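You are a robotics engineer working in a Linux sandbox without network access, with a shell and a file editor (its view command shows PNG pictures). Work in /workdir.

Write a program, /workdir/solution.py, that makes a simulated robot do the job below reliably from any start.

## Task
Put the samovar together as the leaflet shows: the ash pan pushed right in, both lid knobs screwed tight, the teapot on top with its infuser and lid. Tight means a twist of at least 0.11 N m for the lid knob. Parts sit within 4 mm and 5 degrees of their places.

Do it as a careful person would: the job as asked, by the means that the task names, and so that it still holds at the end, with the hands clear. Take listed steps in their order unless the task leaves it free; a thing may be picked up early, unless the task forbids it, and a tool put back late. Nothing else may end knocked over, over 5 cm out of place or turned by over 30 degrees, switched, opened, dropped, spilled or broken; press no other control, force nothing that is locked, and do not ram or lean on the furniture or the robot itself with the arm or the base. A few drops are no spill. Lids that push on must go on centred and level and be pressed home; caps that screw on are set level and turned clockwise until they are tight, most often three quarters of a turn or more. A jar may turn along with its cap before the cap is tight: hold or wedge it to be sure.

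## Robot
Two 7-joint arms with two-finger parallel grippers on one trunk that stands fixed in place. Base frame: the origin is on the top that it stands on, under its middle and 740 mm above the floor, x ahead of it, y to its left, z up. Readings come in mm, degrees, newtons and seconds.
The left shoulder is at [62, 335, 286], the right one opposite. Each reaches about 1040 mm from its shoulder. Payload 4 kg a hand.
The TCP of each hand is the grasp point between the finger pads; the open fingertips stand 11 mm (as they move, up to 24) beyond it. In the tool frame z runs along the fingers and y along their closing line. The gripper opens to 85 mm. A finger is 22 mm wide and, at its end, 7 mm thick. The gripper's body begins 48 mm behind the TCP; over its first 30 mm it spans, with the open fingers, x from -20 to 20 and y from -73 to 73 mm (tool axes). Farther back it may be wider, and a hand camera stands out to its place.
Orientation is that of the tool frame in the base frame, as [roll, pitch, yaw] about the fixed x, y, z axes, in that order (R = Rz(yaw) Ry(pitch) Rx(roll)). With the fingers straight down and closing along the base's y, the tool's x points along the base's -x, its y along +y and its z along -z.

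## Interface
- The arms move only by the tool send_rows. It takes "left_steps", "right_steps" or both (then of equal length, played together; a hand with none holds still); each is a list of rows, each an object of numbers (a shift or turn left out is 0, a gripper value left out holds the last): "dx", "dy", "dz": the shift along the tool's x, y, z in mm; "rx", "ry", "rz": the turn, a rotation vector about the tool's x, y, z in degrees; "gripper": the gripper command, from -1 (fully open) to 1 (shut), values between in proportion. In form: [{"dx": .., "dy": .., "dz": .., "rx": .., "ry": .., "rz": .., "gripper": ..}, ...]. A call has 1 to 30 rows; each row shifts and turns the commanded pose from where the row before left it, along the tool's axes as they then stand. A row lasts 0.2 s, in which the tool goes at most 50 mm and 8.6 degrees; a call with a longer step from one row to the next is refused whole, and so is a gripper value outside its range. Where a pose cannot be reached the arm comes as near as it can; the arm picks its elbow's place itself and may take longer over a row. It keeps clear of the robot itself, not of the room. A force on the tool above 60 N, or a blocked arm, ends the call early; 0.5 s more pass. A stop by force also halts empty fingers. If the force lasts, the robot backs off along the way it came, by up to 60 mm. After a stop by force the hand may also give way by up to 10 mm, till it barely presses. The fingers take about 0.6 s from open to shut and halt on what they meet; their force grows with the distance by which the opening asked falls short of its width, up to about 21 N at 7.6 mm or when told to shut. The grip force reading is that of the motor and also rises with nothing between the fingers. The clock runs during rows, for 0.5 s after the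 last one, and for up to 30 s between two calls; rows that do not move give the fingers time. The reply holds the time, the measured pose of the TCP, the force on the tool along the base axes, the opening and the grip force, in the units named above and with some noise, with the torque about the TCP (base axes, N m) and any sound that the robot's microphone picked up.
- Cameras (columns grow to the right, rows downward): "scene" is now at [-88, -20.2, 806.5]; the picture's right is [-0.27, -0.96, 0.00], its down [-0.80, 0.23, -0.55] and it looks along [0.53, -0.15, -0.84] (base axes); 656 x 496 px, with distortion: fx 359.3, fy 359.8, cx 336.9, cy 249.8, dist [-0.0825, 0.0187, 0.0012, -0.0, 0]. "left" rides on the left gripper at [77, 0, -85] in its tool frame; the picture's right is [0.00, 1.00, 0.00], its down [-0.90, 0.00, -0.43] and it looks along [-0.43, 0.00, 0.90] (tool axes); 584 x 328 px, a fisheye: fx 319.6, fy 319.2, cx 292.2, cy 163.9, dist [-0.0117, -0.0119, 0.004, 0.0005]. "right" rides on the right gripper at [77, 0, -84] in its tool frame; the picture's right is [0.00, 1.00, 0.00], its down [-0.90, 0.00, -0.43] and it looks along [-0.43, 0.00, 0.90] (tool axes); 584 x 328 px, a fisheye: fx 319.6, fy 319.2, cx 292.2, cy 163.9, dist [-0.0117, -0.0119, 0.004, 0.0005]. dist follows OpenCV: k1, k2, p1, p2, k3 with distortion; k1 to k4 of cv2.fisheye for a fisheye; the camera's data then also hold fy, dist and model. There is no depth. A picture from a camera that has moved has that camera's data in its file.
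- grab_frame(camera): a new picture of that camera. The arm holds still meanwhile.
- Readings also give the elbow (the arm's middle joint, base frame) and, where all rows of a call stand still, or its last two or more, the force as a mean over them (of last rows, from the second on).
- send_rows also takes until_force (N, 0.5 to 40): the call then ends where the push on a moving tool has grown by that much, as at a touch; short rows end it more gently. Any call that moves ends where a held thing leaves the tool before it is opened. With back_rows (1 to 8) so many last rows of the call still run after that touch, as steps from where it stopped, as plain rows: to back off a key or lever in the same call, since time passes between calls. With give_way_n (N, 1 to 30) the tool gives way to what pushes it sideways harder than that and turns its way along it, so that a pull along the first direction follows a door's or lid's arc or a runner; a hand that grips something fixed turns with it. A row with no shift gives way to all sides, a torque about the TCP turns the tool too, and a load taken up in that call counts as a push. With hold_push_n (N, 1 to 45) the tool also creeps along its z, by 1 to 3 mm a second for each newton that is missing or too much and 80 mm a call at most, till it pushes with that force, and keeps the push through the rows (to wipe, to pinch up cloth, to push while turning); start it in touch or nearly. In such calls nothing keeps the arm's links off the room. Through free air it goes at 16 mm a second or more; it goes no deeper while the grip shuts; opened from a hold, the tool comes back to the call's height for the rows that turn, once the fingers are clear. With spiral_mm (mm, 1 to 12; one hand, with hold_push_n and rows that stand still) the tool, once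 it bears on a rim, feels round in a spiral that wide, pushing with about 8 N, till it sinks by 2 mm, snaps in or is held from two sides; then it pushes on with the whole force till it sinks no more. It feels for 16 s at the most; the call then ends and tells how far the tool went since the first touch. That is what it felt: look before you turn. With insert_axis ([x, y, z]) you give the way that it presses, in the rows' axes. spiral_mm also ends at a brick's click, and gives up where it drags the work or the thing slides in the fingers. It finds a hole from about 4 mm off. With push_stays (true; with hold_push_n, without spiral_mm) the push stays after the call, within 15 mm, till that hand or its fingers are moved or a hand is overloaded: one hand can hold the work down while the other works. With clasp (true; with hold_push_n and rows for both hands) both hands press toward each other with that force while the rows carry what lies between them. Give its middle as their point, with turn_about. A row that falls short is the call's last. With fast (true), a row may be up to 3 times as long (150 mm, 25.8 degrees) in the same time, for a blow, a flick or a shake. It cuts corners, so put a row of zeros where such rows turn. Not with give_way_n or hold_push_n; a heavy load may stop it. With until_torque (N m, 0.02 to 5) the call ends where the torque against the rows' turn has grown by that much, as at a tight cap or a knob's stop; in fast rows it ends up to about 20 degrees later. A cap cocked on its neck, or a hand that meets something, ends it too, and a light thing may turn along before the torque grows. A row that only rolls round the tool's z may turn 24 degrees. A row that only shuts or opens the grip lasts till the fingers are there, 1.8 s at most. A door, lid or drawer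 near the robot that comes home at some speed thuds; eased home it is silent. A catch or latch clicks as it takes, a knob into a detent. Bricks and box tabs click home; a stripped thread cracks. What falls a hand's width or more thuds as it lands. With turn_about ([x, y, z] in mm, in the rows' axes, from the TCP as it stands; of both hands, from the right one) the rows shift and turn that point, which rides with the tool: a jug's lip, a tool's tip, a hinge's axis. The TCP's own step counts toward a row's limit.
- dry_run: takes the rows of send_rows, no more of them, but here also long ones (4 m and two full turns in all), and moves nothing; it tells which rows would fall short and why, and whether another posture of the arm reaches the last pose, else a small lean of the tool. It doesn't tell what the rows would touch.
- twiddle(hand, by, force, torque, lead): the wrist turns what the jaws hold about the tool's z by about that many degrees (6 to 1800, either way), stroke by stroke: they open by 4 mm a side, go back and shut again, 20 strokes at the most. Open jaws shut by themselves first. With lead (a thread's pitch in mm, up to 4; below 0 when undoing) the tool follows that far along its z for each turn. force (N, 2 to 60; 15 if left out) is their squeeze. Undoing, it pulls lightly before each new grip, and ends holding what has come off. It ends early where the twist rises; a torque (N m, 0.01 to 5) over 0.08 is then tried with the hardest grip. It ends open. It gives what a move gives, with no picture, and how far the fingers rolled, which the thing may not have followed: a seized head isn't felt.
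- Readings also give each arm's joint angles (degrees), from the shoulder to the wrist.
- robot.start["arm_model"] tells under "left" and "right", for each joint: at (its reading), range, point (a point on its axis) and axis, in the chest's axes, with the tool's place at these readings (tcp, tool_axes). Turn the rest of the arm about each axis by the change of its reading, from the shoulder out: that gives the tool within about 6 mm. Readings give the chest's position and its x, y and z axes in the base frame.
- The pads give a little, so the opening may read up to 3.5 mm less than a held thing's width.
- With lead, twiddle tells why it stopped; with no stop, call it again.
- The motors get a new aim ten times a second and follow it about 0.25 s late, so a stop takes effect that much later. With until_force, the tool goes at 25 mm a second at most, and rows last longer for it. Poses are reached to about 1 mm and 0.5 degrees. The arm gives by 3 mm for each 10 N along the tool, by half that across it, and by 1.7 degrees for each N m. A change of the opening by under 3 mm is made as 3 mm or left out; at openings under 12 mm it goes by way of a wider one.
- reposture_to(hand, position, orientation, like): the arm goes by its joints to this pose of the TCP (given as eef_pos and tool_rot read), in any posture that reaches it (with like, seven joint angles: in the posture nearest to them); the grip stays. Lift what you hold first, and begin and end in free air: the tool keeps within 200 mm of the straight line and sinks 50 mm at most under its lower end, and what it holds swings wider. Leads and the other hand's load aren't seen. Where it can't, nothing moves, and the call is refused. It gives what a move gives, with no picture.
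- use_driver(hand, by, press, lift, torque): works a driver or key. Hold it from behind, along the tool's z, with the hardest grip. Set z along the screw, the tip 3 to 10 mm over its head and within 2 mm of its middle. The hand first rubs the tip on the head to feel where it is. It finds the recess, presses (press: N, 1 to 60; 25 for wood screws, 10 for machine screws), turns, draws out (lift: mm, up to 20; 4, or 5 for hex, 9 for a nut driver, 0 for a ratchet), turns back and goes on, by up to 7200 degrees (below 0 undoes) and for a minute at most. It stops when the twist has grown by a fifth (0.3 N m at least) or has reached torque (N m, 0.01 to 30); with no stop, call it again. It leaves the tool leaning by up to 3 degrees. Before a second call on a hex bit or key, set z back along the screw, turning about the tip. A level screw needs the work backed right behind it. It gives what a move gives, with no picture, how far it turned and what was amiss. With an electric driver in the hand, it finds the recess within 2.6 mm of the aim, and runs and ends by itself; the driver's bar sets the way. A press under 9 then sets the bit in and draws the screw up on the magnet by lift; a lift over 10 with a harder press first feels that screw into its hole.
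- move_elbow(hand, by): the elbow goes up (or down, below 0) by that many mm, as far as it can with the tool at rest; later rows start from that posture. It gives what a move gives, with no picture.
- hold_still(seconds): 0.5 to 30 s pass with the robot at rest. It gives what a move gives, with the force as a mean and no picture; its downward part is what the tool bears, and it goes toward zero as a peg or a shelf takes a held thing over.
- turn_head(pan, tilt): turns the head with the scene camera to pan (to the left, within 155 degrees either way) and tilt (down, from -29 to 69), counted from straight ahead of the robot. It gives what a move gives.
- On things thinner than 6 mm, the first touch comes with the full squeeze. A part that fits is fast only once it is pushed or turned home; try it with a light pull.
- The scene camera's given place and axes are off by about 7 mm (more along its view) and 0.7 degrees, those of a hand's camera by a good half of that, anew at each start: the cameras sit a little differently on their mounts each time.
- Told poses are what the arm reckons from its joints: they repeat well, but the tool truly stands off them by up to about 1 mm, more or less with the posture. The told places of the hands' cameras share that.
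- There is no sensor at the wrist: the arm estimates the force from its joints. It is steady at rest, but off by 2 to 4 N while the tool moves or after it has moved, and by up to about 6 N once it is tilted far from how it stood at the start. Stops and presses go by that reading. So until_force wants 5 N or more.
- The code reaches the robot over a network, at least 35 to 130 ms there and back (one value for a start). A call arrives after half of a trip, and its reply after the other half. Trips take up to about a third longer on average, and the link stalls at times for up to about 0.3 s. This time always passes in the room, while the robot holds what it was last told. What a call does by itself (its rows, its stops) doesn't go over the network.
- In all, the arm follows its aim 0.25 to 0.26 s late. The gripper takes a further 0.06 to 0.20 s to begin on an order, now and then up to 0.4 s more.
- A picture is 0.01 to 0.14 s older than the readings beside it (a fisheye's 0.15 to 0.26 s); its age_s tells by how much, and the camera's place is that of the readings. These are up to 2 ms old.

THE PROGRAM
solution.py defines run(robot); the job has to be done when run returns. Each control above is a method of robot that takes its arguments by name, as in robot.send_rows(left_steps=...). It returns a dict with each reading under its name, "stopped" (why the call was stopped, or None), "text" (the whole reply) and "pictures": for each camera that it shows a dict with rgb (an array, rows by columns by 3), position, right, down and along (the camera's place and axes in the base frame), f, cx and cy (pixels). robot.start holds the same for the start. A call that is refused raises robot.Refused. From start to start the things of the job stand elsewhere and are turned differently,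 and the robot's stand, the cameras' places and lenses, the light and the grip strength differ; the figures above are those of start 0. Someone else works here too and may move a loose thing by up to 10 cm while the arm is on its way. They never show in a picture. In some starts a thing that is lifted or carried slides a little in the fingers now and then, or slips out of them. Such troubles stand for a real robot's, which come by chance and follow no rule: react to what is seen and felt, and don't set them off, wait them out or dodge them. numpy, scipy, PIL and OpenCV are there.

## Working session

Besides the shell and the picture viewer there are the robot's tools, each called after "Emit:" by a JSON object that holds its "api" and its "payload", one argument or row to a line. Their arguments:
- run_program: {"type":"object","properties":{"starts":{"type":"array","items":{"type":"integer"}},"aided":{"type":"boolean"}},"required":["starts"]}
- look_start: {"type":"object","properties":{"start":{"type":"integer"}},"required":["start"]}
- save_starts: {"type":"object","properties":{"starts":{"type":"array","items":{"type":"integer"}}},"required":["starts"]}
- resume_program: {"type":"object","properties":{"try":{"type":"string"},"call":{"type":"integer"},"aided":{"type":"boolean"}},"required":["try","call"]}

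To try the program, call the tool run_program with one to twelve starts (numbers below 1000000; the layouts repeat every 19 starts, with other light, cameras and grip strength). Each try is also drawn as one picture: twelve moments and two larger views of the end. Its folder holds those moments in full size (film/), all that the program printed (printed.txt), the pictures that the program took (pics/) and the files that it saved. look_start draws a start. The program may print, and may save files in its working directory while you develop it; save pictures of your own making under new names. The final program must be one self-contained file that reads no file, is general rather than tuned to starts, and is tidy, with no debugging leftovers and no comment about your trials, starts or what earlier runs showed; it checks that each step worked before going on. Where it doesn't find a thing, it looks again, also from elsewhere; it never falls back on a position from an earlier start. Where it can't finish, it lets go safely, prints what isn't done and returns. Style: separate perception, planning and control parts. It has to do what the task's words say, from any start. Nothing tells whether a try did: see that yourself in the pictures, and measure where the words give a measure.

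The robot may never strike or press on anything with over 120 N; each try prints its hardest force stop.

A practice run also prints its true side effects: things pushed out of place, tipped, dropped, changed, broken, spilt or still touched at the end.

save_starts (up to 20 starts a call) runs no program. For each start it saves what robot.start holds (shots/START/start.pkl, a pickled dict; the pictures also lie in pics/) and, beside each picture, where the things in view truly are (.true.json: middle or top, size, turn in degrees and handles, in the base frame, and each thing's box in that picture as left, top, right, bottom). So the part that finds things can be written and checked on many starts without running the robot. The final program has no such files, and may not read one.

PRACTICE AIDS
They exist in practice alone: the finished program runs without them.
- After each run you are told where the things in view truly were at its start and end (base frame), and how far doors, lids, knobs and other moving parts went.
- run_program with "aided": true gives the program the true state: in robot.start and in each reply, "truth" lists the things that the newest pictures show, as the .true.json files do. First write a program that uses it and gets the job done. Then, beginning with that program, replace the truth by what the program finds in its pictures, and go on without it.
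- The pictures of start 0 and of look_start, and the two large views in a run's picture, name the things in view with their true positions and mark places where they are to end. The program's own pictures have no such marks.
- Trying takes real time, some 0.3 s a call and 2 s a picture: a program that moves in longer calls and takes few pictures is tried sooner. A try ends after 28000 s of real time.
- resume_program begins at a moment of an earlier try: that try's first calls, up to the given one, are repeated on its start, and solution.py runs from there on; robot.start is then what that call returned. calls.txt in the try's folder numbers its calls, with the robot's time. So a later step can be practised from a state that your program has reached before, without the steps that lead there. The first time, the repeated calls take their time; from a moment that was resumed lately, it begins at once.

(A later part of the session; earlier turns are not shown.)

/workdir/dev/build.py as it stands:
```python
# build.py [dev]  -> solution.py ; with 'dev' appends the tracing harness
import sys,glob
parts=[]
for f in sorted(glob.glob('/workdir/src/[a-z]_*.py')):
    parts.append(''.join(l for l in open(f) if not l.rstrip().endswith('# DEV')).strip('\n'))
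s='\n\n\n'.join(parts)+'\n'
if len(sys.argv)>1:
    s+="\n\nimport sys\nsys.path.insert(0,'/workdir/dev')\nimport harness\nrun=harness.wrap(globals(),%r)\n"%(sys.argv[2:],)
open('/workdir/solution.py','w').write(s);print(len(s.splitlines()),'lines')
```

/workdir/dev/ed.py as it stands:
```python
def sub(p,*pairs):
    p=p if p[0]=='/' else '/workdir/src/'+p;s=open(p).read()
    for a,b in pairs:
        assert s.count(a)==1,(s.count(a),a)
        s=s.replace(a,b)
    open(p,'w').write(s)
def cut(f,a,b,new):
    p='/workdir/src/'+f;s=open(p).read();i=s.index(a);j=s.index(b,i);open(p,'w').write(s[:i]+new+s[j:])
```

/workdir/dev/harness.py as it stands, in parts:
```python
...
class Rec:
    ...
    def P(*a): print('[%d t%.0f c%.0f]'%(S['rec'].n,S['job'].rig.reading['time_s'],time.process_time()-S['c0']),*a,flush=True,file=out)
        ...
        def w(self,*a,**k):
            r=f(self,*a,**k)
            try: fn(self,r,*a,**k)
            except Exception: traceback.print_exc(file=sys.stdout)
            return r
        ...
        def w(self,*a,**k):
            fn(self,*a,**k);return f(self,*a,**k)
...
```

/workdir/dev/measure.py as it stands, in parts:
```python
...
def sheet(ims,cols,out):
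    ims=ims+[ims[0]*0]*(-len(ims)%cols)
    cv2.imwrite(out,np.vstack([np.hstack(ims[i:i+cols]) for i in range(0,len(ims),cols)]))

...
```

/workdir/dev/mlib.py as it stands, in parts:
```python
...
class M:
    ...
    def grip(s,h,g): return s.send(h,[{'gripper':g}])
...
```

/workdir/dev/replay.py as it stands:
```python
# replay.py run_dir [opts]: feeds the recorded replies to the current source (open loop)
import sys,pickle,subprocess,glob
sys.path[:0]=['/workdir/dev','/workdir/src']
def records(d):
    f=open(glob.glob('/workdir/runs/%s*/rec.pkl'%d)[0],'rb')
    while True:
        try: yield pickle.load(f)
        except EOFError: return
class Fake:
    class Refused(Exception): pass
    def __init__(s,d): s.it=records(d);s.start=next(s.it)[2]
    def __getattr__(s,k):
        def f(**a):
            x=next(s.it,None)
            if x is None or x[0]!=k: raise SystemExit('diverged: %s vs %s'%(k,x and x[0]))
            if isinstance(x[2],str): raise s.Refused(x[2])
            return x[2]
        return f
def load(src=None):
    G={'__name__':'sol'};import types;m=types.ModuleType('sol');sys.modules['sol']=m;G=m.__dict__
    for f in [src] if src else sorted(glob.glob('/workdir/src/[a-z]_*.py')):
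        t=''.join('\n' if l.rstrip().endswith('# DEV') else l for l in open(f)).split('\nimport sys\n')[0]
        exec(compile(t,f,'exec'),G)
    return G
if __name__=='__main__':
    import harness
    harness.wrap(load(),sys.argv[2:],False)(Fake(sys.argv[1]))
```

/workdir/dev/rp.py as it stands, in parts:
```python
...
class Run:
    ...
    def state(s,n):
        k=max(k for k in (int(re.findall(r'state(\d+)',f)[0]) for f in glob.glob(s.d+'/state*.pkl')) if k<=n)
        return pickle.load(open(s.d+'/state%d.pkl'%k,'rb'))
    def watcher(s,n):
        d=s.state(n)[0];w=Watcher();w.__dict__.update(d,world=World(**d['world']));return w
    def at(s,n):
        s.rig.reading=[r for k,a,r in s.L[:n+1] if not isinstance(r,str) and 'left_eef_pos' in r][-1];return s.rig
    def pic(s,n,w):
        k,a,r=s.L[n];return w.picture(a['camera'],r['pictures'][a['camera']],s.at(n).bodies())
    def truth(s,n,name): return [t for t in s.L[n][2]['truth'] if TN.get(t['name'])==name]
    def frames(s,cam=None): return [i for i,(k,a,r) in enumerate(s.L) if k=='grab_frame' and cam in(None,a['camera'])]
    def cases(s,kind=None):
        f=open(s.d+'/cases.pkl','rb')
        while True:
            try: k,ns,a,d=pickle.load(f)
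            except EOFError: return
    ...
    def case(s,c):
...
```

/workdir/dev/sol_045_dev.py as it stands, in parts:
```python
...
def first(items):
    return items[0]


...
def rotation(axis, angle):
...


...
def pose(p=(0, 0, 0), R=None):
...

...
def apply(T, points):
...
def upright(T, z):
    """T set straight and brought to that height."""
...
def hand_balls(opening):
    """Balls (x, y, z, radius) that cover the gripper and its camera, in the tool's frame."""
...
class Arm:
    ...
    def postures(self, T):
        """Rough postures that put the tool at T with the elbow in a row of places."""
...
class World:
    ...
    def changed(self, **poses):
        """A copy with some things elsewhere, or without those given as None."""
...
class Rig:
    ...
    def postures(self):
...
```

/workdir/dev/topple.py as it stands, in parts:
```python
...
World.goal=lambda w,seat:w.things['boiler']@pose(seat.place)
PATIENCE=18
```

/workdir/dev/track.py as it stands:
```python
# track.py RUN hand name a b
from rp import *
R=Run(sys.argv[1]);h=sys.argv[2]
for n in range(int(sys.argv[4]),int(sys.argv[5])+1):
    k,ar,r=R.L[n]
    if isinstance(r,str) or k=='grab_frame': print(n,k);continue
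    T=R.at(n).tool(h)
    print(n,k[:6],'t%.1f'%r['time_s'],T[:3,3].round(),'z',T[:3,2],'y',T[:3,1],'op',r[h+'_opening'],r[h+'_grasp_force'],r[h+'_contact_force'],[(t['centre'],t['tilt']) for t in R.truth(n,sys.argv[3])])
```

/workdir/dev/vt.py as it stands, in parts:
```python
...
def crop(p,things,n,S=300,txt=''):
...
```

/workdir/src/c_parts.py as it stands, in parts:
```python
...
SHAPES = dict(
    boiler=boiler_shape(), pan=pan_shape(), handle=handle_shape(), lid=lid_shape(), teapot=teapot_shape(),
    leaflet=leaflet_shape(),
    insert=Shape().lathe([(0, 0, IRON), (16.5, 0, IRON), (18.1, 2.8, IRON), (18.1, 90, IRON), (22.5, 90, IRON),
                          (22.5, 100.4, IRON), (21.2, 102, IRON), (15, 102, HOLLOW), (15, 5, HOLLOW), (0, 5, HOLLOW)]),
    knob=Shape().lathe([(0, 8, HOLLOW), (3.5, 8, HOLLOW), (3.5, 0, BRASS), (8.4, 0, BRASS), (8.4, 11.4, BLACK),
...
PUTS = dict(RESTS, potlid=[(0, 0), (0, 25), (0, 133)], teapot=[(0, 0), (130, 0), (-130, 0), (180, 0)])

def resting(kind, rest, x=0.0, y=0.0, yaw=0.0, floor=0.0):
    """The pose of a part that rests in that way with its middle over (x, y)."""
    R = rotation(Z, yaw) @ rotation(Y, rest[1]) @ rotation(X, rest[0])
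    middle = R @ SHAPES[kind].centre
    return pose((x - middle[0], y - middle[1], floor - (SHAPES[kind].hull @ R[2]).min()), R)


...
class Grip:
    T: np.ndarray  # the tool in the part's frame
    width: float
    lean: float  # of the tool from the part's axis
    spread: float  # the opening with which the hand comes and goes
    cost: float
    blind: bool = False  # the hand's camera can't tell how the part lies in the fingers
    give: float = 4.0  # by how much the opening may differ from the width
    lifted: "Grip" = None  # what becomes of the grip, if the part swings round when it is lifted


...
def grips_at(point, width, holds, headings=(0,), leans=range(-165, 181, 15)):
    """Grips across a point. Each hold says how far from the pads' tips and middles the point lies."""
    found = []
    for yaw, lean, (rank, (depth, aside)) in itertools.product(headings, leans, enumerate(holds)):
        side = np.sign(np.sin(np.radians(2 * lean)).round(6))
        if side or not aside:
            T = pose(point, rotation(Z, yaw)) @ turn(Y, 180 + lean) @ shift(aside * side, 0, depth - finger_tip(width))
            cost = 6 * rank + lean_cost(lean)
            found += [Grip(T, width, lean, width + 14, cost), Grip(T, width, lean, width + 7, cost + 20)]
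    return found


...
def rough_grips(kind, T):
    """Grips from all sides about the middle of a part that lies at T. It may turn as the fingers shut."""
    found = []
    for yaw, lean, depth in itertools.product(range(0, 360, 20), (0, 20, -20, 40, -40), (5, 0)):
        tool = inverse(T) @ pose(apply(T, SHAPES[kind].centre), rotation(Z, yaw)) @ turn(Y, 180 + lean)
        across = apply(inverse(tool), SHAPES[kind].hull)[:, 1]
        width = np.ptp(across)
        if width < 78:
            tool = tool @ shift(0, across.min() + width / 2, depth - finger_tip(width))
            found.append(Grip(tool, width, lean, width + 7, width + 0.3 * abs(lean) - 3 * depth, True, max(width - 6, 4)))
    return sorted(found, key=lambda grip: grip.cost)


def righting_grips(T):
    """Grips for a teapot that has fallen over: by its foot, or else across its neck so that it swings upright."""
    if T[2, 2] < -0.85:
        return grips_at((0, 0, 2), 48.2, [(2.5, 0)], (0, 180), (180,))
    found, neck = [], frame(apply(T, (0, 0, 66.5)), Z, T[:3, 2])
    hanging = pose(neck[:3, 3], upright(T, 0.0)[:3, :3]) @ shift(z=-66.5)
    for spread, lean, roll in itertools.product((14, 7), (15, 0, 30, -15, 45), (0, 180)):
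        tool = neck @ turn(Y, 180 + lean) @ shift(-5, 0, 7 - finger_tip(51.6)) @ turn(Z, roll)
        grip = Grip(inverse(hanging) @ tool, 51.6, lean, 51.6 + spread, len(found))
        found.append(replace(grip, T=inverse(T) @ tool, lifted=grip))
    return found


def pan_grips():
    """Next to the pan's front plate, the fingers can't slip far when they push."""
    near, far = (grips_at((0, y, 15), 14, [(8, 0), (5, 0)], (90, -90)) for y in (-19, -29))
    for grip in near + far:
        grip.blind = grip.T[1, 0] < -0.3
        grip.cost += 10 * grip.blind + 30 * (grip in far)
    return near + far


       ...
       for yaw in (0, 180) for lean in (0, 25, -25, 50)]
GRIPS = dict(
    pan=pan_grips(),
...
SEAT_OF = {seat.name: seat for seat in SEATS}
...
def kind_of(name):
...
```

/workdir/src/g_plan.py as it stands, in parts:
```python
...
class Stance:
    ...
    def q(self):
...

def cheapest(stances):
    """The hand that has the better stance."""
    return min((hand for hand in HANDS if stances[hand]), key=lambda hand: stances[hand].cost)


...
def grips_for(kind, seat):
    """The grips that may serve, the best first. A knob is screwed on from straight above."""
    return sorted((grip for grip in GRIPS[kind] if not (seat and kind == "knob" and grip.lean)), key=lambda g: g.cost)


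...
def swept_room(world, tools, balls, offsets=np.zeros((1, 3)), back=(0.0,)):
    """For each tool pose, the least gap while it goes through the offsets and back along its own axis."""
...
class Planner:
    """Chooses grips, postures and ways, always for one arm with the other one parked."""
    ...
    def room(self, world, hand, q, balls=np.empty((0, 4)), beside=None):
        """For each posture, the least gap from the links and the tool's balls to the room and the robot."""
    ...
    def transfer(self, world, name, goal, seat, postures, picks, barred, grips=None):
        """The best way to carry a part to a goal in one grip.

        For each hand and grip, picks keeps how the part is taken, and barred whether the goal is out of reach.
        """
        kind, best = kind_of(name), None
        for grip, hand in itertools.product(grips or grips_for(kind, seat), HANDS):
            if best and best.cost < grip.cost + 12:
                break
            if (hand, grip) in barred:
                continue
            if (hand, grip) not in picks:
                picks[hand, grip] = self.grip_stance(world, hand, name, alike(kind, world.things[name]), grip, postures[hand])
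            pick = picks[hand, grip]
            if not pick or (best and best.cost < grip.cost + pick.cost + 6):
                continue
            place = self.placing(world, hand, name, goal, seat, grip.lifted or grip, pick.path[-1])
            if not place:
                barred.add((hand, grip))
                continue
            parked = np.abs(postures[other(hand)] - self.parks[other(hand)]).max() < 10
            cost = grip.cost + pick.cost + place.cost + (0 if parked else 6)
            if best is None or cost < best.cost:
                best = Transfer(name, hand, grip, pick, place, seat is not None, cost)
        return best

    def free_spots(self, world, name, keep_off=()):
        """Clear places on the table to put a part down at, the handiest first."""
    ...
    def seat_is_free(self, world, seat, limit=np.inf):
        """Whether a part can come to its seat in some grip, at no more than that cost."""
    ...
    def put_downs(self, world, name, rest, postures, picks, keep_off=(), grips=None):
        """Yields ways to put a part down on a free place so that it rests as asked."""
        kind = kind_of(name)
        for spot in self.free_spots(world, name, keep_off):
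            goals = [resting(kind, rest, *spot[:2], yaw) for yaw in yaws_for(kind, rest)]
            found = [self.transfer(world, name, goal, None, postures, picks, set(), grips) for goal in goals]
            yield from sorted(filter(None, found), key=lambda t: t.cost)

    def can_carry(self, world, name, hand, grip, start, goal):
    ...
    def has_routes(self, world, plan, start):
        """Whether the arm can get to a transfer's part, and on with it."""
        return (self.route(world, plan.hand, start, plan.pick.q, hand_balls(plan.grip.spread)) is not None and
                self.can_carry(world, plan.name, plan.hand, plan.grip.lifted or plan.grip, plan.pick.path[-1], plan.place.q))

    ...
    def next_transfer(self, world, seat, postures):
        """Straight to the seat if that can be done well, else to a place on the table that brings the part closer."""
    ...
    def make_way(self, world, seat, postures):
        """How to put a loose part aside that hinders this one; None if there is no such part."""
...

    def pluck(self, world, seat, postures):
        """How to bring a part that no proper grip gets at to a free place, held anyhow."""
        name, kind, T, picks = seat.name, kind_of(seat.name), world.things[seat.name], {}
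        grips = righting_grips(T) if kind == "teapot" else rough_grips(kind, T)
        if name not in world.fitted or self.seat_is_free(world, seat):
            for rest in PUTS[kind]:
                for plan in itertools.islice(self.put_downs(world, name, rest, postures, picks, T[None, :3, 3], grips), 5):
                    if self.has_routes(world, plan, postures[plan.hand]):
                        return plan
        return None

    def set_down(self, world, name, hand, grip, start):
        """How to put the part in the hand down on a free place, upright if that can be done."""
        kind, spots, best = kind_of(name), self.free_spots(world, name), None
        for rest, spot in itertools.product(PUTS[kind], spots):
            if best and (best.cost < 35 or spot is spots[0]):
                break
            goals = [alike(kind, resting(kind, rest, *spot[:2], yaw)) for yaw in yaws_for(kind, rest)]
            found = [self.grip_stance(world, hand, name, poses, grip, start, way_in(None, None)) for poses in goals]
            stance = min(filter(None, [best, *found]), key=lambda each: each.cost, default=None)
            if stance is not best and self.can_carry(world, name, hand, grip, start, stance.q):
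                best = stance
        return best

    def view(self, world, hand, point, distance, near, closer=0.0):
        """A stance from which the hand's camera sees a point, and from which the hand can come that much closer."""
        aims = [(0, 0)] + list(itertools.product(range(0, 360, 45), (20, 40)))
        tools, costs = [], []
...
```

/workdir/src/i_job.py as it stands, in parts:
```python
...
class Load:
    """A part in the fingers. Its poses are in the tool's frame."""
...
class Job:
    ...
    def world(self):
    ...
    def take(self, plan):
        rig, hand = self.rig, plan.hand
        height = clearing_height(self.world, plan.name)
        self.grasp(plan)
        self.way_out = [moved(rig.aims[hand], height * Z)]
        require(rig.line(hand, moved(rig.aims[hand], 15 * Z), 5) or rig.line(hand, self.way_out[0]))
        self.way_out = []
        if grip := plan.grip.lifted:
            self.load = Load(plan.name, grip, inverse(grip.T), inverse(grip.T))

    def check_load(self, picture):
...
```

Emit:
{"api": "run_program", "payload": {
  "starts": [247,248,251,255],
  "aided": true
}}

```text
start 247: the program ran to its end; ended at 386 s after 181 calls; force stops 0; side effects: none; picture: runs/047_start247/film.png
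truly, at the start (base frame, mm): samovar boiler middle [464.0, -203.0, 90.0], turned 177.0 degrees; ash pan middle [643.0, -314.0, 14.0], turned 13.0 degrees; tap handle middle [155.0, -325.0, 24.0], turned 70.0 degrees; charcoal insert middle [413.0, -45.0, 51.0], turned -145.0 degrees; boiler lid middle [154.0, -89.0, 16.0], turned 8.0 degrees; teapot ring middle [532.0, -55.0, 16.0], turned -26.0 degrees; enamel teapot middle [749.0, -129.0, 36.0], turned -53.0 degrees; tea infuser middle [775.0, -271.0, 26.0], turned -114.0 degrees; teapot lid middle [982.0, -129.0, 16.0], turned -6.0 degrees; lid knob middle [215.0, -377.0, 11.0], turned 14.0 degrees; lid knob middle [438.0, -422.0, 11.0], turned -11.0 degrees; samovar leaflet middle [792.0, 179.0, 133.0], turned 13.0 degrees; small parts block middle [351.0, -371.0, 15.0], turned -12.0 degrees
truly, at the end (base frame, mm): samovar boiler middle [464.0, -203.0, 90.0], turned 177.0 degrees; ash pan middle [643.0, -314.0, 14.0], turned 13.0 degrees; tap handle middle [155.0, -325.0, 24.0], turned 70.0 degrees; charcoal insert middle [413.0, -45.0, 51.0], turned -145.0 degrees; boiler lid middle [154.0, -89.0, 16.0], turned 8.0 degrees; teapot ring middle [532.0, -55.0, 16.0], turned -26.0 degrees; enamel teapot middle [358.0, 79.0, 39.0], turned 38.0 degrees; tea infuser middle [775.0, -271.0, 26.0], turned -114.0 degrees; teapot lid middle [982.0, -129.0, 16.0], turned -6.0 degrees; lid knob middle [215.0, -377.0, 11.0], turned 14.0 degrees; lid knob middle [438.0, -422.0, 11.0], turned -11.0 degrees
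65 FORCED teapot
83 FORCED teapot
101 FORCED teapot
109 there is no way to bring the teapot to its seat
114 there is no way to bring the teapot to its seat
119 there is no way to bring the teapot to its seat
124 there is no way to bring the teapot to its seat
129 there is no way to bring the teapot to its seat
134 there is no way to bring the teapot to its seat
139 there is no way to bring the teapot to its seat
144 there is no way to bring the teapot to its seat
149 there is no way to bring the teapot to its seat
154 there is no way to bring the teapot to its seat
159 there is no way to bring the teapot to its seat
164 there is no way to bring the teapot to its seat
169 there is no way to bring the teapot to its seat
174 there is no way to bring the teapot to its seat
179 there is no way to bring the teapot to its seat
181 Not done: teapot
181 END real 749 s

start 248: the program ran to its end; ended at 540 s after 282 calls; force stops 0; side effects: none; picture: runs/047_start248/film.png
truly, at the start (base frame, mm): samovar boiler middle [505.0, -115.0, 90.0], turned -90.0 degrees; ash pan middle [588.0, -300.0, 14.0], turned 2.0 degrees; tap handle middle [357.0, -365.0, 24.0], turned -137.0 degrees; charcoal insert middle [89.0, -217.0, 51.0], turned 123.0 degrees; boiler lid middle [222.0, -46.0, 16.0], turned -29.0 degrees; teapot ring middle [644.0, 61.0, 16.0], turned 14.0 degrees; enamel teapot middle [840.0, -120.0, 36.0], turned -168.0 degrees; tea infuser middle [644.0, -115.0, 26.0], turned 94.0 degrees; teapot lid middle [784.0, -283.0, 16.0], turned 149.0 degrees; lid knob middle [182.0, -349.0, 11.0], turned -71.0 degrees; lid knob middle [257.0, -255.0, 11.0], turned -99.0 degrees; samovar leaflet middle [751.0, 266.0, 133.0], turned 4.0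 degrees; small parts block middle [269.0, -205.0, 15.0], turned 21.0 degrees
truly, at the end (base frame, mm): samovar boiler middle [505.0, -115.0, 90.0], turned -90.0 degrees; ash pan middle [588.0, -300.0, 14.0], turned 2.0 degrees; tap handle middle [357.0, -365.0, 24.0], turned -137.0 degrees; charcoal insert middle [89.0, -217.0, 51.0], turned 123.0 degrees; boiler lid middle [222.0, -46.0, 16.0], turned -29.0 degrees; teapot ring middle [644.0, 61.0, 16.0], turned 14.0 degrees; enamel teapot middle [418.0, 113.0, 38.0], turned 120.0 degrees; tea infuser middle [644.0, -115.0, 26.0], turned 94.0 degrees; teapot lid middle [784.0, -283.0, 16.0], turned 149.0 degrees; lid knob middle [182.0, -349.0, 11.0], turned -71.0 degrees; lid knob middle [257.0, -255.0, 11.0], turned -99.0 degrees
30 the teapot lies otherwise than planned
48 FORCED teapot
58 there is no way to bring the teapot to its seat
80 the teapot is not where it was
88 there is no way to bring the teapot to its seat
110 the teapot is not where it was
115 there is no way to bring the teapot to its seat
137 the teapot is not where it was
142 there is no way to bring the teapot to its seat
163 the teapot is not where it was
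168 there is no way to bring the teapot to its seat
190 the teapot is not where it was
195 there is no way to bring the teapot to its seat
217 the teapot is not where it was
234 FORCED teapot
253 FORCED teapot
259 there is no way to bring the teapot to its seat
280 the teapot is not where it was
282 Not done: teapot
282 END real 1056 s

start 251: the program ran to its end; ended at 708 s after 311 calls; force stops 0; side effects: none; picture: runs/047_start251/film.png
truly, at the start (base frame, mm): samovar boiler middle [325.0, 202.0, 90.0], turned 46.0 degrees; ash pan middle [580.0, 89.0, 14.0], turned -125.0 degrees; tap handle middle [220.0, -15.0, 24.0], turned -149.0 degrees; charcoal insert middle [514.0, -49.0, 51.0], turned -23.0 degrees; boiler lid middle [138.0, -122.0, 16.0], turned 56.0 degrees; teapot ring middle [714.0, 192.0, 16.0], turned 125.0 degrees; enamel teapot middle [638.0, 438.0, 36.0], turned 88.0 degrees; tea infuser middle [504.0, 315.0, 26.0], turned 94.0 degrees; teapot lid middle [812.0, 306.0, 16.0], turned 21.0 degrees; lid knob middle [352.0, 1.0, 27.0], turned -95.0 degrees; lid knob middle [443.0, -16.0, 11.0], turned 41.0 degrees; samovar leaflet middle [398.0, 598.0, 133.0], turned 51.0 degrees; small parts block middle [349.0, -13.0, 15.0], turned 45.0 degrees
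truly, at the end (base frame, mm): samovar boiler middle [331.0, 210.0, 90.0], turned 51.0 degrees; ash pan middle [580.0, 89.0, 14.0], turned -125.0 degrees; tap handle middle [220.0, -15.0, 24.0], turned -149.0 degrees; charcoal insert middle [514.0, -49.0, 51.0], turned -23.0 degrees; boiler lid middle [138.0, -122.0, 16.0], turned 56.0 degrees; teapot ring middle [714.0, 192.0, 16.0], turned 125.0 degrees; enamel teapot middle [125.0, 142.0, 41.0], turned 33.0 degrees; tea infuser middle [504.0, 315.0, 26.0], turned 94.0 degrees; teapot lid middle [812.0, 306.0, 16.0], turned 21.0 degrees; lid knob middle [352.0, 1.0, 27.0], turned -95.0 degrees; lid knob middle [443.0, -16.0, 11.0], turned 41.0 degrees; samovar leaflet middle [398.0, 598.0, 133.0], turned 51.0 degrees
44 FORCED teapot
64 FORCED teapot
70 there is no way to bring the teapot to its seat
94 the teapot is not where it was
103 there is no way to bring the teapot to its seat
130 the teapot is not where it was
135 there is no way to bring the teapot to its seat
158 the teapot is not where it was
167 there is no way to bring the teapot to its seat
195 the teapot is not where it was
202 there is no way to bring the teapot to its seat
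226 the teapot is not where it was
234 there is no way to bring the teapot to its seat
263 the teapot is not where it was
264 the samovar is not where it was
276 there is no way to bring the teapot to its seat
300 the teapot is not where it was
309 there is no way to bring the teapot to its seat
311 Not done: teapot
311 END real 1356 s

start 255: the program ran to its end; ended at 196 s after 102 calls; force stops 0; side effects: none; picture: runs/047_start255/film.png
truly, at the start (base frame, mm): samovar boiler middle [324.0, 82.0, 90.0], turned 41.0 degrees; ash pan middle [505.0, 77.0, 14.0], turned -45.0 degrees; tap handle middle [333.0, -284.0, 24.0], turned 103.0 degrees; charcoal insert middle [343.0, -86.0, 51.0], turned 74.0 degrees; boiler lid middle [126.0, -138.0, 16.0], turned -105.0 degrees; teapot ring middle [470.0, 252.0, 16.0], turned -10.0 degrees; enamel teapot middle [626.0, 421.0, 36.0], turned 3.0 degrees; tea infuser middle [561.0, 171.0, 26.0], turned -3.0 degrees; teapot lid middle [800.0, 300.0, 16.0], turned 62.0 degrees; lid knob middle [361.0, -237.0, 11.0], turned 159.0 degrees; lid knob middle [485.0, -167.0, 11.0], turned -70.0 degrees; small parts block middle [362.0, -171.0, 15.0], turned 44.0 degrees; samovar leaflet middle [341.0, 511.0, 133.0], turned 48.0 degrees
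truly, at the end (base frame, mm): samovar boiler middle [324.0, 82.0, 90.0], turned 41.0 degrees; ash pan middle [505.0, 77.0, 14.0], turned -45.0 degrees; tap handle middle [333.0, -284.0, 24.0], turned 103.0 degrees; charcoal insert middle [343.0, -86.0, 51.0], turned 74.0 degrees; boiler lid middle [126.0, -138.0, 16.0], turned -105.0 degrees; teapot ring middle [470.0, 252.0, 16.0], turned -10.0 degrees; enamel teapot middle [627.0, 401.0, 36.0], turned 30.0 degrees; tea infuser middle [561.0, 171.0, 26.0], turned -3.0 degrees; teapot lid middle [800.0, 300.0, 16.0], turned 62.0 degrees; lid knob middle [361.0, -237.0, 11.0], turned 159.0 degrees; lid knob middle [485.0, -167.0, 11.0], turned -70.0 degrees; samovar leaflet middle [341.0, 511.0, 133.0], turned 48.0 degrees
44 FORCED teapot
62 FORCED teapot
80 FORCED teapot
102 The samovar is assembled.
102 END real 371 s
```

```bash
cd /workdir && W=200 dev/log 047_start248 48 115 | cut -c1-200; dev/py dev/track.py 047_start248 left teapot 66 80 | cut -c1-200; grep -a "TAKE\|in fingers" runs/047_start251/trace.txt | cut -c1-170; W=200 dev/log 047_start247 101 115
```

```text
[48 t125] Trouble: FORCED teapot
[48 t125] STATE teapot
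[49 t125] review scene changed [] missing ['teapot']
[49 t125] LOOK AT [395. 150. 12.]
[54 t138] review left changed ['teapot 81'] missing []
[54 t138] LOOK AT [460.27 85.2 40.08]
[58 t154] Trouble: there is no way to bring the teapot to its seat
[58 t154] STATE teapot
[59 t154] TAKE teapot left table [284. 193.] lean 30 w 51.6 cost 20 [23. 66. 0. 38. -9. 104. -17.] [31. 30. 0. 109. -0. 71. 0.]
[64 t170] send left at [516.7 76. 67.6] err [0.1 0.1 -0.1] F [0.8 -0.1 2.3] op 66.4 
[65 t170] measure teapot [462.5 83.5 40.6] 0.96/0.78/0.97 0.94/0.76/0.97 <teapot [1.5 0.5 1.6] yaw 0.1 tilt 100.1/100>
[67 t173] send left at [503.5 77.9 44.3] err [0.2 0.2 0.2] F [-1. 0.4 0.9] op 66.4 
[73 t181] in fingers teapot [0. -0. 0. 0. 0. 0.] 0.93/0.02/0.68 op 52.1 <teapot [28. -14.8 -35.7] yaw 36.9 tilt 0.1/101>
[75 t186] send left at [284.6 193.1 69.4] err [0.1 -0.1 -0.3] F [-0.6 1.3 -1.] op 52.1 
[80 t189] Trouble: the teapot is not where it was
[80 t189] STATE teapot
[81 t189] review scene changed ['teapot 28'] missing []
[81 t189] LOOK AT [249.38 210.82 39.35]
[88 t211] Trouble: there is no way to bring the teapot to its seat
[88 t211] STATE teapot
[89 t211] TAKE teapot right table [385. 118.] lean 30 w 51.6 cost 13 [47. 50. -0. 74. -32. 67. 120.] [39. 48. 0. 71. -29. 74. 122.]
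[95 t230] send right at [299.2 181.8 67.2] err [-0.4 -0. 0.3] F [-1.6 1.3 2.4] op 66.4 
[96 t230] measure teapot [251.3 208.3 40.5] 1.00/0.73/0.99 1.00/0.70/0.97 <teapot [0.3 0.3 1.5] yaw 0.2 tilt 100.8/100>
[98 t233] send right at [286.8 188.1 43.6] err [-0.4 0.2 0.2] F [-1. 0.7 4.3] op 66.4 
[103 t238] in fingers teapot [0. 0. 0. 0. -0. 0.] 0.84/0.04/0.89 op 52.1 <teapot [25.5 -15.2 -35.7] yaw 37.2 tilt 0.1/100>
[105 t243] send right at [383.9 118.7 69.6] err [-0.6 0.5 -0.1] F [-1.9 0.9 1.4] op 52.1 
[110 t246] Trouble: the teapot is not where it was
[110 t246] STATE teapot
[111 t246] review scene changed ['teapot 27'] missing []
[111 t246] LOOK AT [349.32 134.27 39.35]
[115 t258] Trouble: there is no way to bring the teapot to its seat
[115 t258] STATE teapot
66 send_r t171.5 [513.  76.  62.] z [-0.48  0.06 -0.87] y [-0.12 -0.99 -0.  ] op 66.4 0.1 [-0.1, 1.3, -1.7] [([461.0, 83.0, 39.0], 100)]
67 send_r t172.9 [504.  78.  44.] z [-0.48  0.06 -0.87] y [-0.12 -0.99 -0.  ] op 66.4 0.0 [-1.0, 0.4, 0.9] [([461.0, 83.0, 39.0], 100)]
68 send_r t174.4 [504.  78.  44.] z [-0.48  0.06 -0.87] y [-0.12 -0.99 -0.  ] op 52.1 42.3 [-1.7, 0.5, 0.6] [([461.0, 83.0, 39.0], 100)]
69 send_r t175.6 [504.  78.  59.] z [-0.48  0.06 -0.88] y [-0.12 -0.99 -0.  ] op 52.1 42.1 [-0.9, 1.3, -1.0] [([461.0, 83.0, 54.0], 100)]
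70 send_r t176.8 [504.  78. 114.] z [-0.48  0.06 -0.88] y [-0.12 -0.99 -0.01] op 52.1 42.6 [-0.5, -1.2, -2.1] [([461.0, 83.0, 109.0], 100)]
71 repost t178.0 [504.  77. 175.] z [-0.48  0.06 -0.88] y [-0.12 -0.99 -0.01] op 52.1 42.9 [-0.1, 0.3, -1.7] [([461.0, 82.0, 170.0], 100)]
72 repost t181.4 [284. 193. 145.] z [-0.43  0.26 -0.87] y [-0.52 -0.85 -0.  ] op 52.1 42.8 [-1.8, 1.0, -2.1] [([247.0, 216.0, 141.0], 101)]
73 grab_frame
74 send_r t183.3 [284. 193.  85.] z [-0.43  0.26 -0.87] y [-0.52 -0.85 -0.  ] op 52.1 42.5 [0.0, 1.4, -2.3] [([247.0, 215.0, 81.0], 101)]
75 send_r t186.1 [285. 193.  69.] z [-0.43  0.26 -0.87] y [-0.52 -0.85 -0.  ] op 52.1 42.9 [-0.6, 1.3, -1.0] [([248.0, 215.0, 65.0], 101)]
76 send_r t187.1 [285. 193.  70.] z [-0.43  0.26 -0.87] y [-0.52 -0.85 -0.  ] op 65.9 0.0 [0.1, 0.2, 1.2] [([250.0, 208.0, 40.0], 99)]
77 send_r t188.3 [296. 186.  93.] z [-0.43  0.26 -0.87] y [-0.52 -0.85 -0.  ] op 65.9 0.1 [-0.5, 1.1, -0.2] [([251.0, 208.0, 39.0], 100)]
78 grab_frame
79 send_r t189.4 [316. 174. 135.] z [-0.43  0.26 -0.87] y [-0.52 -0.85 -0.  ] op 66.4 0.1 [-1.6, 1.4, -0.2] [([251.0, 208.0, 39.0], 100)]
80 grab_frame
[27 t79 c29] TAKE teapot left seat lean 0 w 51.6 cost 11 [-11.  45.   0.  67.  -0.  68.  13.] [ 19.   1.   1. 103.  -0.  76.  26.]
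[47 t122 c34] TAKE teapot left seat lean 0 w 51.6 cost 12 [-19.  52.   0.  53.  -0.  75. 113.] [ 19.   1.   1. 103.  -0.  76. 116.]
[71 t165 c46] TAKE teapot left table [159. 104.] lean 180 w 48.2 cost 109 [ -15.   29.    0.   97.   -0.   54. -111.] [ 30.  45. -28. 103.  -2.  81.  62.]
[87 t205 c48]   in fingers teapot [-0.    0.82 -0.46 -0.   -0.   -0.2 ] 0.88/0.69/0.95 op 45.9 <teapot est-true [ 0.9 -1.1 -0.7] yaw -0.2 tilt 129.8/129>
[104 t238 c66] TAKE teapot left table [652. 450.] lean -15 w 51.6 cost 46 [ 37.  19. -28. 132.   1.  43. -36.] [ -17.   41.   -0.   79.  -14.   51. -124.]
[123 t288 c68]   in fingers teapot [ 0. -0. -0.  0.  0.  0.] 0.96/0.02/0.73 op 52.1 <teapot est-true [ 27.7 -17.7 -35.5] yaw 1.1 tilt 0.2/99>
[136 t307 c81] TAKE teapot left table [130. 118.] lean 15 w 51.6 cost 20 [-5. 64.  0. 35.  9. 92. 38.] [ 69.  15.   0. 127.  -3.  53.  -6.]
[151 t338 c82]   in fingers teapot [ 0. -0. -0.  0.  0. -0.] 0.93/0.08/0.81 op 52.1 <teapot est-true [ 15.1 -27.4 -35.7] yaw -0.9 tilt 0.2/101>
[168 t369 c100] TAKE teapot left table [651. 439.] lean 30 w 51.6 cost 32 [ 66.  35.   0. 109.  -3.  66.  -4.] [17. 50. 26. 70. 12. 63. 85.]
[188 t420 c102]   in fingers teapot [-0.  0.  0. -0. -0. -0.] 0.95/0.03/0.71 op 52.1 <teapot est-true [ -0.7 -34.3 -35.5] yaw -0.9 tilt 0.1/101>
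[203 t448 c121] TAKE teapot left table [131. 116.] lean 30 w 51.6 cost 20 [ 8. 54.  0. 66. 32. 69. 65.] [ 67.  26.   0. 116.  -4.  67.  -4.]
[219 t485 c123]   in fingers teapot [ 0. -0.  0.  0.  0.  0.] 0.95/0.02/0.70 op 52.1 <teapot est-true [ 15.  -27.9 -35. ] yaw 0.0 tilt 0.3/100>
[235 t515 c140] TAKE teapot left table [651. 439.] lean 30 w 51.6 cost 32 [ 65.  35.   0. 110.  -3.  65.  -4.] [17. 50. 26. 71. 12. 63. 85.]
[256 t566 c142]   in fingers teapot [ 0.  0.  0. -0. -0. -0.] 0.95/0.04/0.71 op 52.1 <teapot est-true [ -0.1 -31.  -37.6] yaw -1.3 tilt 0.1/106>
[277 t614 c155] TAKE teapot left table [155. 119.] lean 15 w 51.6 cost 17 [-1. 47.  0. 72. 17. 63. 79.] [ 63.  16.   0. 125.  -2.  54.  -5.]
[293 t648 c157]   in fingers teapot [-0.  0.  0.  0. -0.  0.] 0.90/0.08/0.83 op 51.5 <teapot est-true [ 16.4 -27.9 -35.4] yaw 32.9 tilt 0.1/103>
[101 t222] Trouble: FORCED teapot
[101 t222] STATE teapot
[102 t222] review scene changed [] missing ['teapot']
[102 t222] LOOK AT [290. 115. 12.]
[105 t227] review right changed ['teapot 85'] missing []
[105 t227] LOOK AT [356.16 78.29 39.78]
[109 t245] review right changed ['handle 6'] missing []
[109 t245] Trouble: there is no way to bring the teapot to its seat
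[109 t245] STATE teapot
[110 t245] LOOK AT [357.51 77.59 40.22]
[114 t263] Trouble: there is no way to bring the teapot to its seat
[114 t263] STATE teapot
[115 t263] LOOK AT [357.69 77.47 40.22]
```

```bash
cd /workdir && cat > /tmp/t.py <<'E'
from rp import *
R=Run('047_start247');n=len(R.L)-1;w=R.watcher(n);T=w.world.things['teapot']
print(T[2,:3],w.grain['teapot'],R.truth(R.frames()[-1],'teapot'))
for g in righting_grips(T)[::2]:
    print(g.lean,g.spread,swept_room(w.world,(T@g.T)[None],hand_balls(g.spread)),swept_room(w.world,(T@g.T)[None],hand_balls(g.spread),back=np.linspace(8,75,6)))
fr=[n for n in R.frames() if R.L[n][1]['camera']!='scene'][-2:]
sheet([crop(R.pic(n,w),w.world.things,'teapot',330) for n in fr],2)
E
dev/py /tmp/t.py
```

```text
[-0.51  0.84 -0.19] 0.6313792299994144 [{'name': 'enamel teapot', 'centre': [358.0, 79.0, 39.0], 'size': [146.0, 80.0, 72.0], 'yaw': 38.0, 'tilt': 100, 'foot_top_z': [-38.0, 116.0]}]
15 65.6 [-2.52] [4.68]
0 65.6 [-4.33] [1.37]
30 65.6 [-4.55] [-1.23]
-15 65.6 [-6.83] [-2.37]
45 65.6 [-31.59] [-27.65]
15 58.6 [-2.15] [3.63]
0 58.6 [-4.73] [2.37]
30 58.6 [-4.55] [-1.23]
-15 58.6 [-7.27] [-1.21]
45 58.6 [-31.59] [-27.65]
```

View /tmp/m.png

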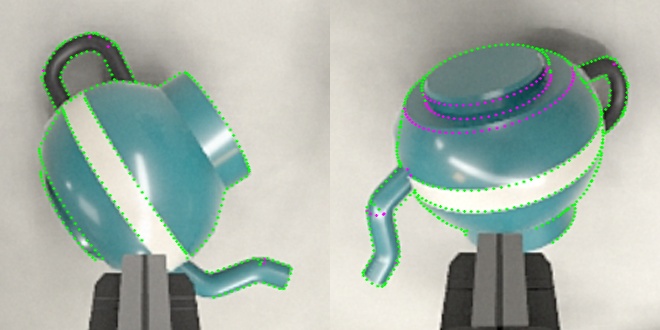

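```bash
cd /workdir && cat > /tmp/e.py <<'E'
from ed import *
sub('i_job.py',('''        if grip := plan.grip.lifted:
            self.load = Load(plan.name, grip, inverse(grip.T), inverse(grip.T))
''',''))
sub('c_parts.py',('''    lifted: "Grip" = None  # what becomes of the grip, if the part swings round when it is lifted
''',''),('''def resting(kind, rest, x=0.0, y=0.0, yaw=0.0, floor=0.0):
    """The pose of a part that rests in that way with its middle over (x, y)."""
    R = rotation(Z, yaw) @ rotation(Y, rest[1]) @ rotation(X, rest[0])
    middle = R @ SHAPES[kind].centre
    return pose((x - middle[0], y - middle[1], floor - (SHAPES[kind].hull @ R[2]).min()), R)
''','''def touching(kind, R, x, y, floor=0.0):
    """The pose of a part that is so turned and touches the floor with its middle over (x, y)."""
    middle = R @ SHAPES[kind].centre
    return pose((x - middle[0], y - middle[1], floor - (SHAPES[kind].hull @ R[2]).min()), R)


def resting(kind, rest, x=0.0, y=0.0, yaw=0.0, floor=0.0):
    return touching(kind, rotation(Z, yaw) @ rotation(Y, rest[1]) @ rotation(X, rest[0]), x, y, floor)
'''),('''GRIPS = dict(''','''
# Grips for a teapot that stands on its head, and for one that lies on its side.
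TEAPOT_FOOT = grips_at((0, 0, 2), 48.2, [(2.5, 0)], (0, 180), (180,))
TEAPOT_NECK = grips_at((0, 0, 71.5), 51.6, [(7, 0)], range(0, 360, 15), (60, -60, 75, -75, 90, -90, 105, -105))

GRIPS = dict('''))
cut('c_parts.py','def righting_grips','def pan_grips','')
sub('c_parts.py',('''    return sorted(found, key=lambda grip: grip.cost)''','    return found'))
sub('g_plan.py',('grip.lifted or grip, pick','grip, pick'),('plan.grip.lifted or plan.grip','plan.grip'),
('''    """The grips that may serve, the best first. A knob is screwed on from straight above."""
    return sorted((grip for grip in GRIPS[kind] if not (seat and kind == "knob" and grip.lean)), key=lambda g: g.cost)''',
'''    """The grips that may serve, the best first. A knob is screwed on from straight above."""
    return by_cost(grip for grip in GRIPS[kind] if not (seat and kind == "knob" and grip.lean))'''),
('''def cheapest(stances):''','''def by_cost(choices):
    return sorted(filter(None, choices), key=lambda each: each.cost)


def cheapest(stances):'''),
('''            found = [self.transfer(world, name, goal, None, postures, picks, set(), grips) for goal in goals]
            yield from sorted(filter(None, found), key=lambda t: t.cost)
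''','''            yield from by_cost(self.transfer(world, name, goal, None, postures, picks, set(), grips) for goal in goals)
'''))
cut('g_plan.py','    def pluck(','    def set_down(','''    def pluck(self, world, seat, postures):
        """How to bring a part that no proper grip gets at to a free place, held anyhow."""
        name, kind, T, picks = seat.name, kind_of(seat.name), world.things[seat.name], {}
        if kind == "teapot" and T[2, 2] > -0.85:
            return self.right_teapot(world, postures)
        grips = by_cost(TEAPOT_FOOT if kind == "teapot" else rough_grips(kind, T))
        if name not in world.fitted or self.seat_is_free(world, seat):
            for rest in PUTS[kind]:
                for plan in itertools.islice(self.put_downs(world, name, rest, postures, picks, T[None, :3, 3], grips), 5):
                    if self.has_routes(world, plan, postures[plan.hand]):
                        return plan
        return None

    def right_teapot(self, world, postures):
        """How to turn the teapot up from its side till it rights itself. The jaws stay level, as it may swing in them."""
        T, others, picks = world.things["teapot"], world.changed(teapot=None), {}
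        grips = by_cost(grip for grip in TEAPOT_NECK if abs((T @ grip.T)[2, 1]) < 0.55)
        turns = [rotation(np.cross(Z, T[:3, 2]), tilt) @ upright(T, 0.0)[:3, :3] for tilt in (10, 28)]
        for spot in world.middle("teapot"), *self.free_spots(world, "teapot"):
            goals = [touching("teapot", R, *spot[:2]) for R in turns]
            goals = [goal for goal in goals if others.room(apply(goal, SHAPES["teapot"].skin), 0.0, table=False) > 15]
            for plan in by_cost(self.transfer(world, "teapot", goal, None, postures, picks, set(), grips) for goal in goals):
                if self.has_routes(world, plan, postures[plan.hand]):
                    return plan
        return None

''')
E
dev/py /tmp/e.py; cat > /tmp/t.py <<'E'
from rp import *
import time
for s in ('046_start247','046_start248','046_start249','046_start251','047_start247','047_start248','047_start251','045_start1067'):
    R=Run(s);n=len(R.L)-1 if s[:3]!='045' else 372
    if s[:3]!='045': w=R.watcher(n)
    else: w=R.case([c for c in R.cases('measure') if c[1][-1]==372][0])[0]
    rig=R.at(n);P=Planner(rig.arms);P.parks=R.state(n)[1]
    t=time.time();q=(w.world,SEAT_OF['teapot'],P.parks)
    p=P.next_transfer(*q) or P.make_way(*q) or P.pluck(*q)
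    print(s,'%.1f'%(time.time()-t),p and (p.hand,p.grip.lean,p.grip.spread,round(p.cost),p.pick.q.round(),p.place.q.round(),(p.place.T-p.pick.T)[:3,3].round(),p.pick.T[2,1:3],p.place.T[2,1:3]))
E
dev/py /tmp/t.py; cat dev/simplan2.py
```

```text
046_start247 0.6 ('left', 75, 65.6, 82, array([97., 52.,  0., 84., 26., 80., 37.]), array([ 35.,  38.,   0., 105., -41.,  72., 143.]), array([29., 18., 50.]), array([ 0.12, -0.73]), array([ 0.06, -0.68]))
046_start248 0.5 ('left', 180, 62.2, 113, array([ 57.,  36.,   0.,  83.,   0.,  61., -48.]), array([ 20.,  53., -12.,  76., -14.,  95.,  63.]), array([ -0., 184., -12.]), array([ 0., -1.]), array([ 0.77, -0.64]))
046_start249 0.1 None
046_start251 0.4 ('right', 180, 62.2, 110, array([ 73.,  20.,   0., 111.,  -0.,  48.,  27.]), array([ 76.,  44.,   0.,  96.,  10.,  89., -81.]), array([   6., -119.,  -12.]), array([-0., -1.]), array([ 0.77, -0.64]))
047_start247 0.7 ('left', 75, 65.6, 87, array([ 25.,  64., -11.,  54.,  -6., 101.,  28.]), array([  3.,  34.,   0., 125., -69.,  57., 137.]), array([-16.,  27.,  40.]), array([ 0.51, -0.76]), array([ 0.25, -0.61]))
047_start248 0.4 ('left', 60, 65.6, 48, array([78., 49.,  0., 90., 16., 82., 38.]), array([ 23.,  24.,   0., 122., -32.,  60., 134.]), array([18., 29., 43.]), array([ 0.27, -0.73]), array([ 0.13, -0.83]))
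047_start251 4.8 ('left', 15, 65.6, 44, array([  86.,   11.,    0.,  130.,   15.,   50., -142.]), array([ 21.,  47.,  12.,  35.,   3.,  89., -50.]), array([564.,  65., 210.]), array([ 0.  , -0.97]), array([-0.  , -0.97]))
045_start1067 2.6 ('right', 75, 65.6, 59, array([ 77.,  59.,  12.,  61.,  29.,  37., 114.]), array([ 24.,  43., -30., 103.,   1.,  82., 153.]), array([-276., -497.,   48.]), array([-0.02, -0.79]), array([-0.01, -0.68]))
from simplan import *
def trial(s,seed,mode):
    st=pickle.load(open(f'/workdir/shots/{s}/start.pkl','rb'));A=arms_of(st);r=np.random.default_rng(seed*100+s)
    w=world_of(s);P=Planner(A);P.choose_parks(w,{h:np.array(st[h+'_joint angles']) for h in HANDS});q=dict(P.parks)
    bases=np.array([a.shoulder[:2] for a in A.values()])
    def ok(name,T,m):
        pts=apply(T,SHAPES[kind_of(name)].skin)
        return w.changed(**{name:None}).room(pts,0.,table=False)>m and w.inside_table(pts).min()>5 and cdist(pts[:,:2],bases).min()>62
    def shove(name):
        for _ in range(200):
            c=pose(w.middle(name));T=moved(c@turn(Z,r.uniform(-20,20))@inverse(c)@w.things[name],rotation(Z,360*r.random())@X*r.uniform(60,100))
            if ok(name,T,10): w.things[name]=T;return
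    def drop(name):
        k=kind_of(name)
        for _ in range(200):
            a=r.random();p=a*w.middle(name)+(1-a)*w.middle('boiler')+r.normal(0,110,3)
            T=resting(k,RESTS[k][r.integers(len(RESTS[k])) if k!='lid' else 0],*p[:2],360*r.random())
            if ok(name,T,1): w.things[name]=T;return
    if mode=='b': shove('boiler')
    log=[];t0=time.time()
    for i,seat in enumerate(SEATS):
        if seat.name in w.things:
            if mode=='m': shove(seat.name)
            if mode=='d': drop(seat.name)
            for k in range(9):
                if sh:=P.shunt(w,SEATS[i:],q): w.things.update(w.samovar(sh[2][-1]));log.append('S');continue
                t=P.next_transfer(w,seat,q) or P.make_way(w,seat,q) or P.pluck(w,seat,q)
                if t is None: break
                w.things[t.name]=t.place.T@inverse(t.grip.T)
                if not t.seated and t.name=='potlid' and w.things['potlid'][2,2]>.85: w.things['potlid']=upright(w.things['potlid'],0.)
                if t.seated: break
            if t is None or not t.seated:
                log.append('FAIL[%s k%d at %s tilt %d]'%(seat.name,k,w.middle(seat.name).round(),angle_between(w.things[seat.name][:3,2],Z)));pickle.dump((w,P,seat,q),open(f'/tmp/fail_{mode}{s}_{seed}_{i}.pkl','wb'))
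            else: log.append('%d:%d'%(k,t.cost) if k or t.cost>60 else '.')
        w.things[seat.name]=w.things['boiler']@pose(seat.place);w.fitted.add(seat.name)
    print(mode,s,seed,w.things['boiler'][:2,3].round(),' '.join(log),'%.0fs'%(time.time()-t0),flush=True)
if __name__=='__main__':
    for seed in map(int,sys.argv[2:]):
        for s in range(19): trial(s,seed,sys.argv[1])
```

```bash
cd /workdir && cat > /tmp/e.py <<'E'
from ed import *
sub('g_plan.py',('if kind == "teapot" and T[2, 2] > -0.85:','if kind == "teapot" and -0.85 < T[2, 2] < 0.75:'))
E
dev/py /tmp/e.py; sed -i 's/PATIENCE=18/PATIENCE=14/' dev/topple.py; python3 dev/build.py dev /workdir/dev/topple.py
```

```text
2946 lines
```

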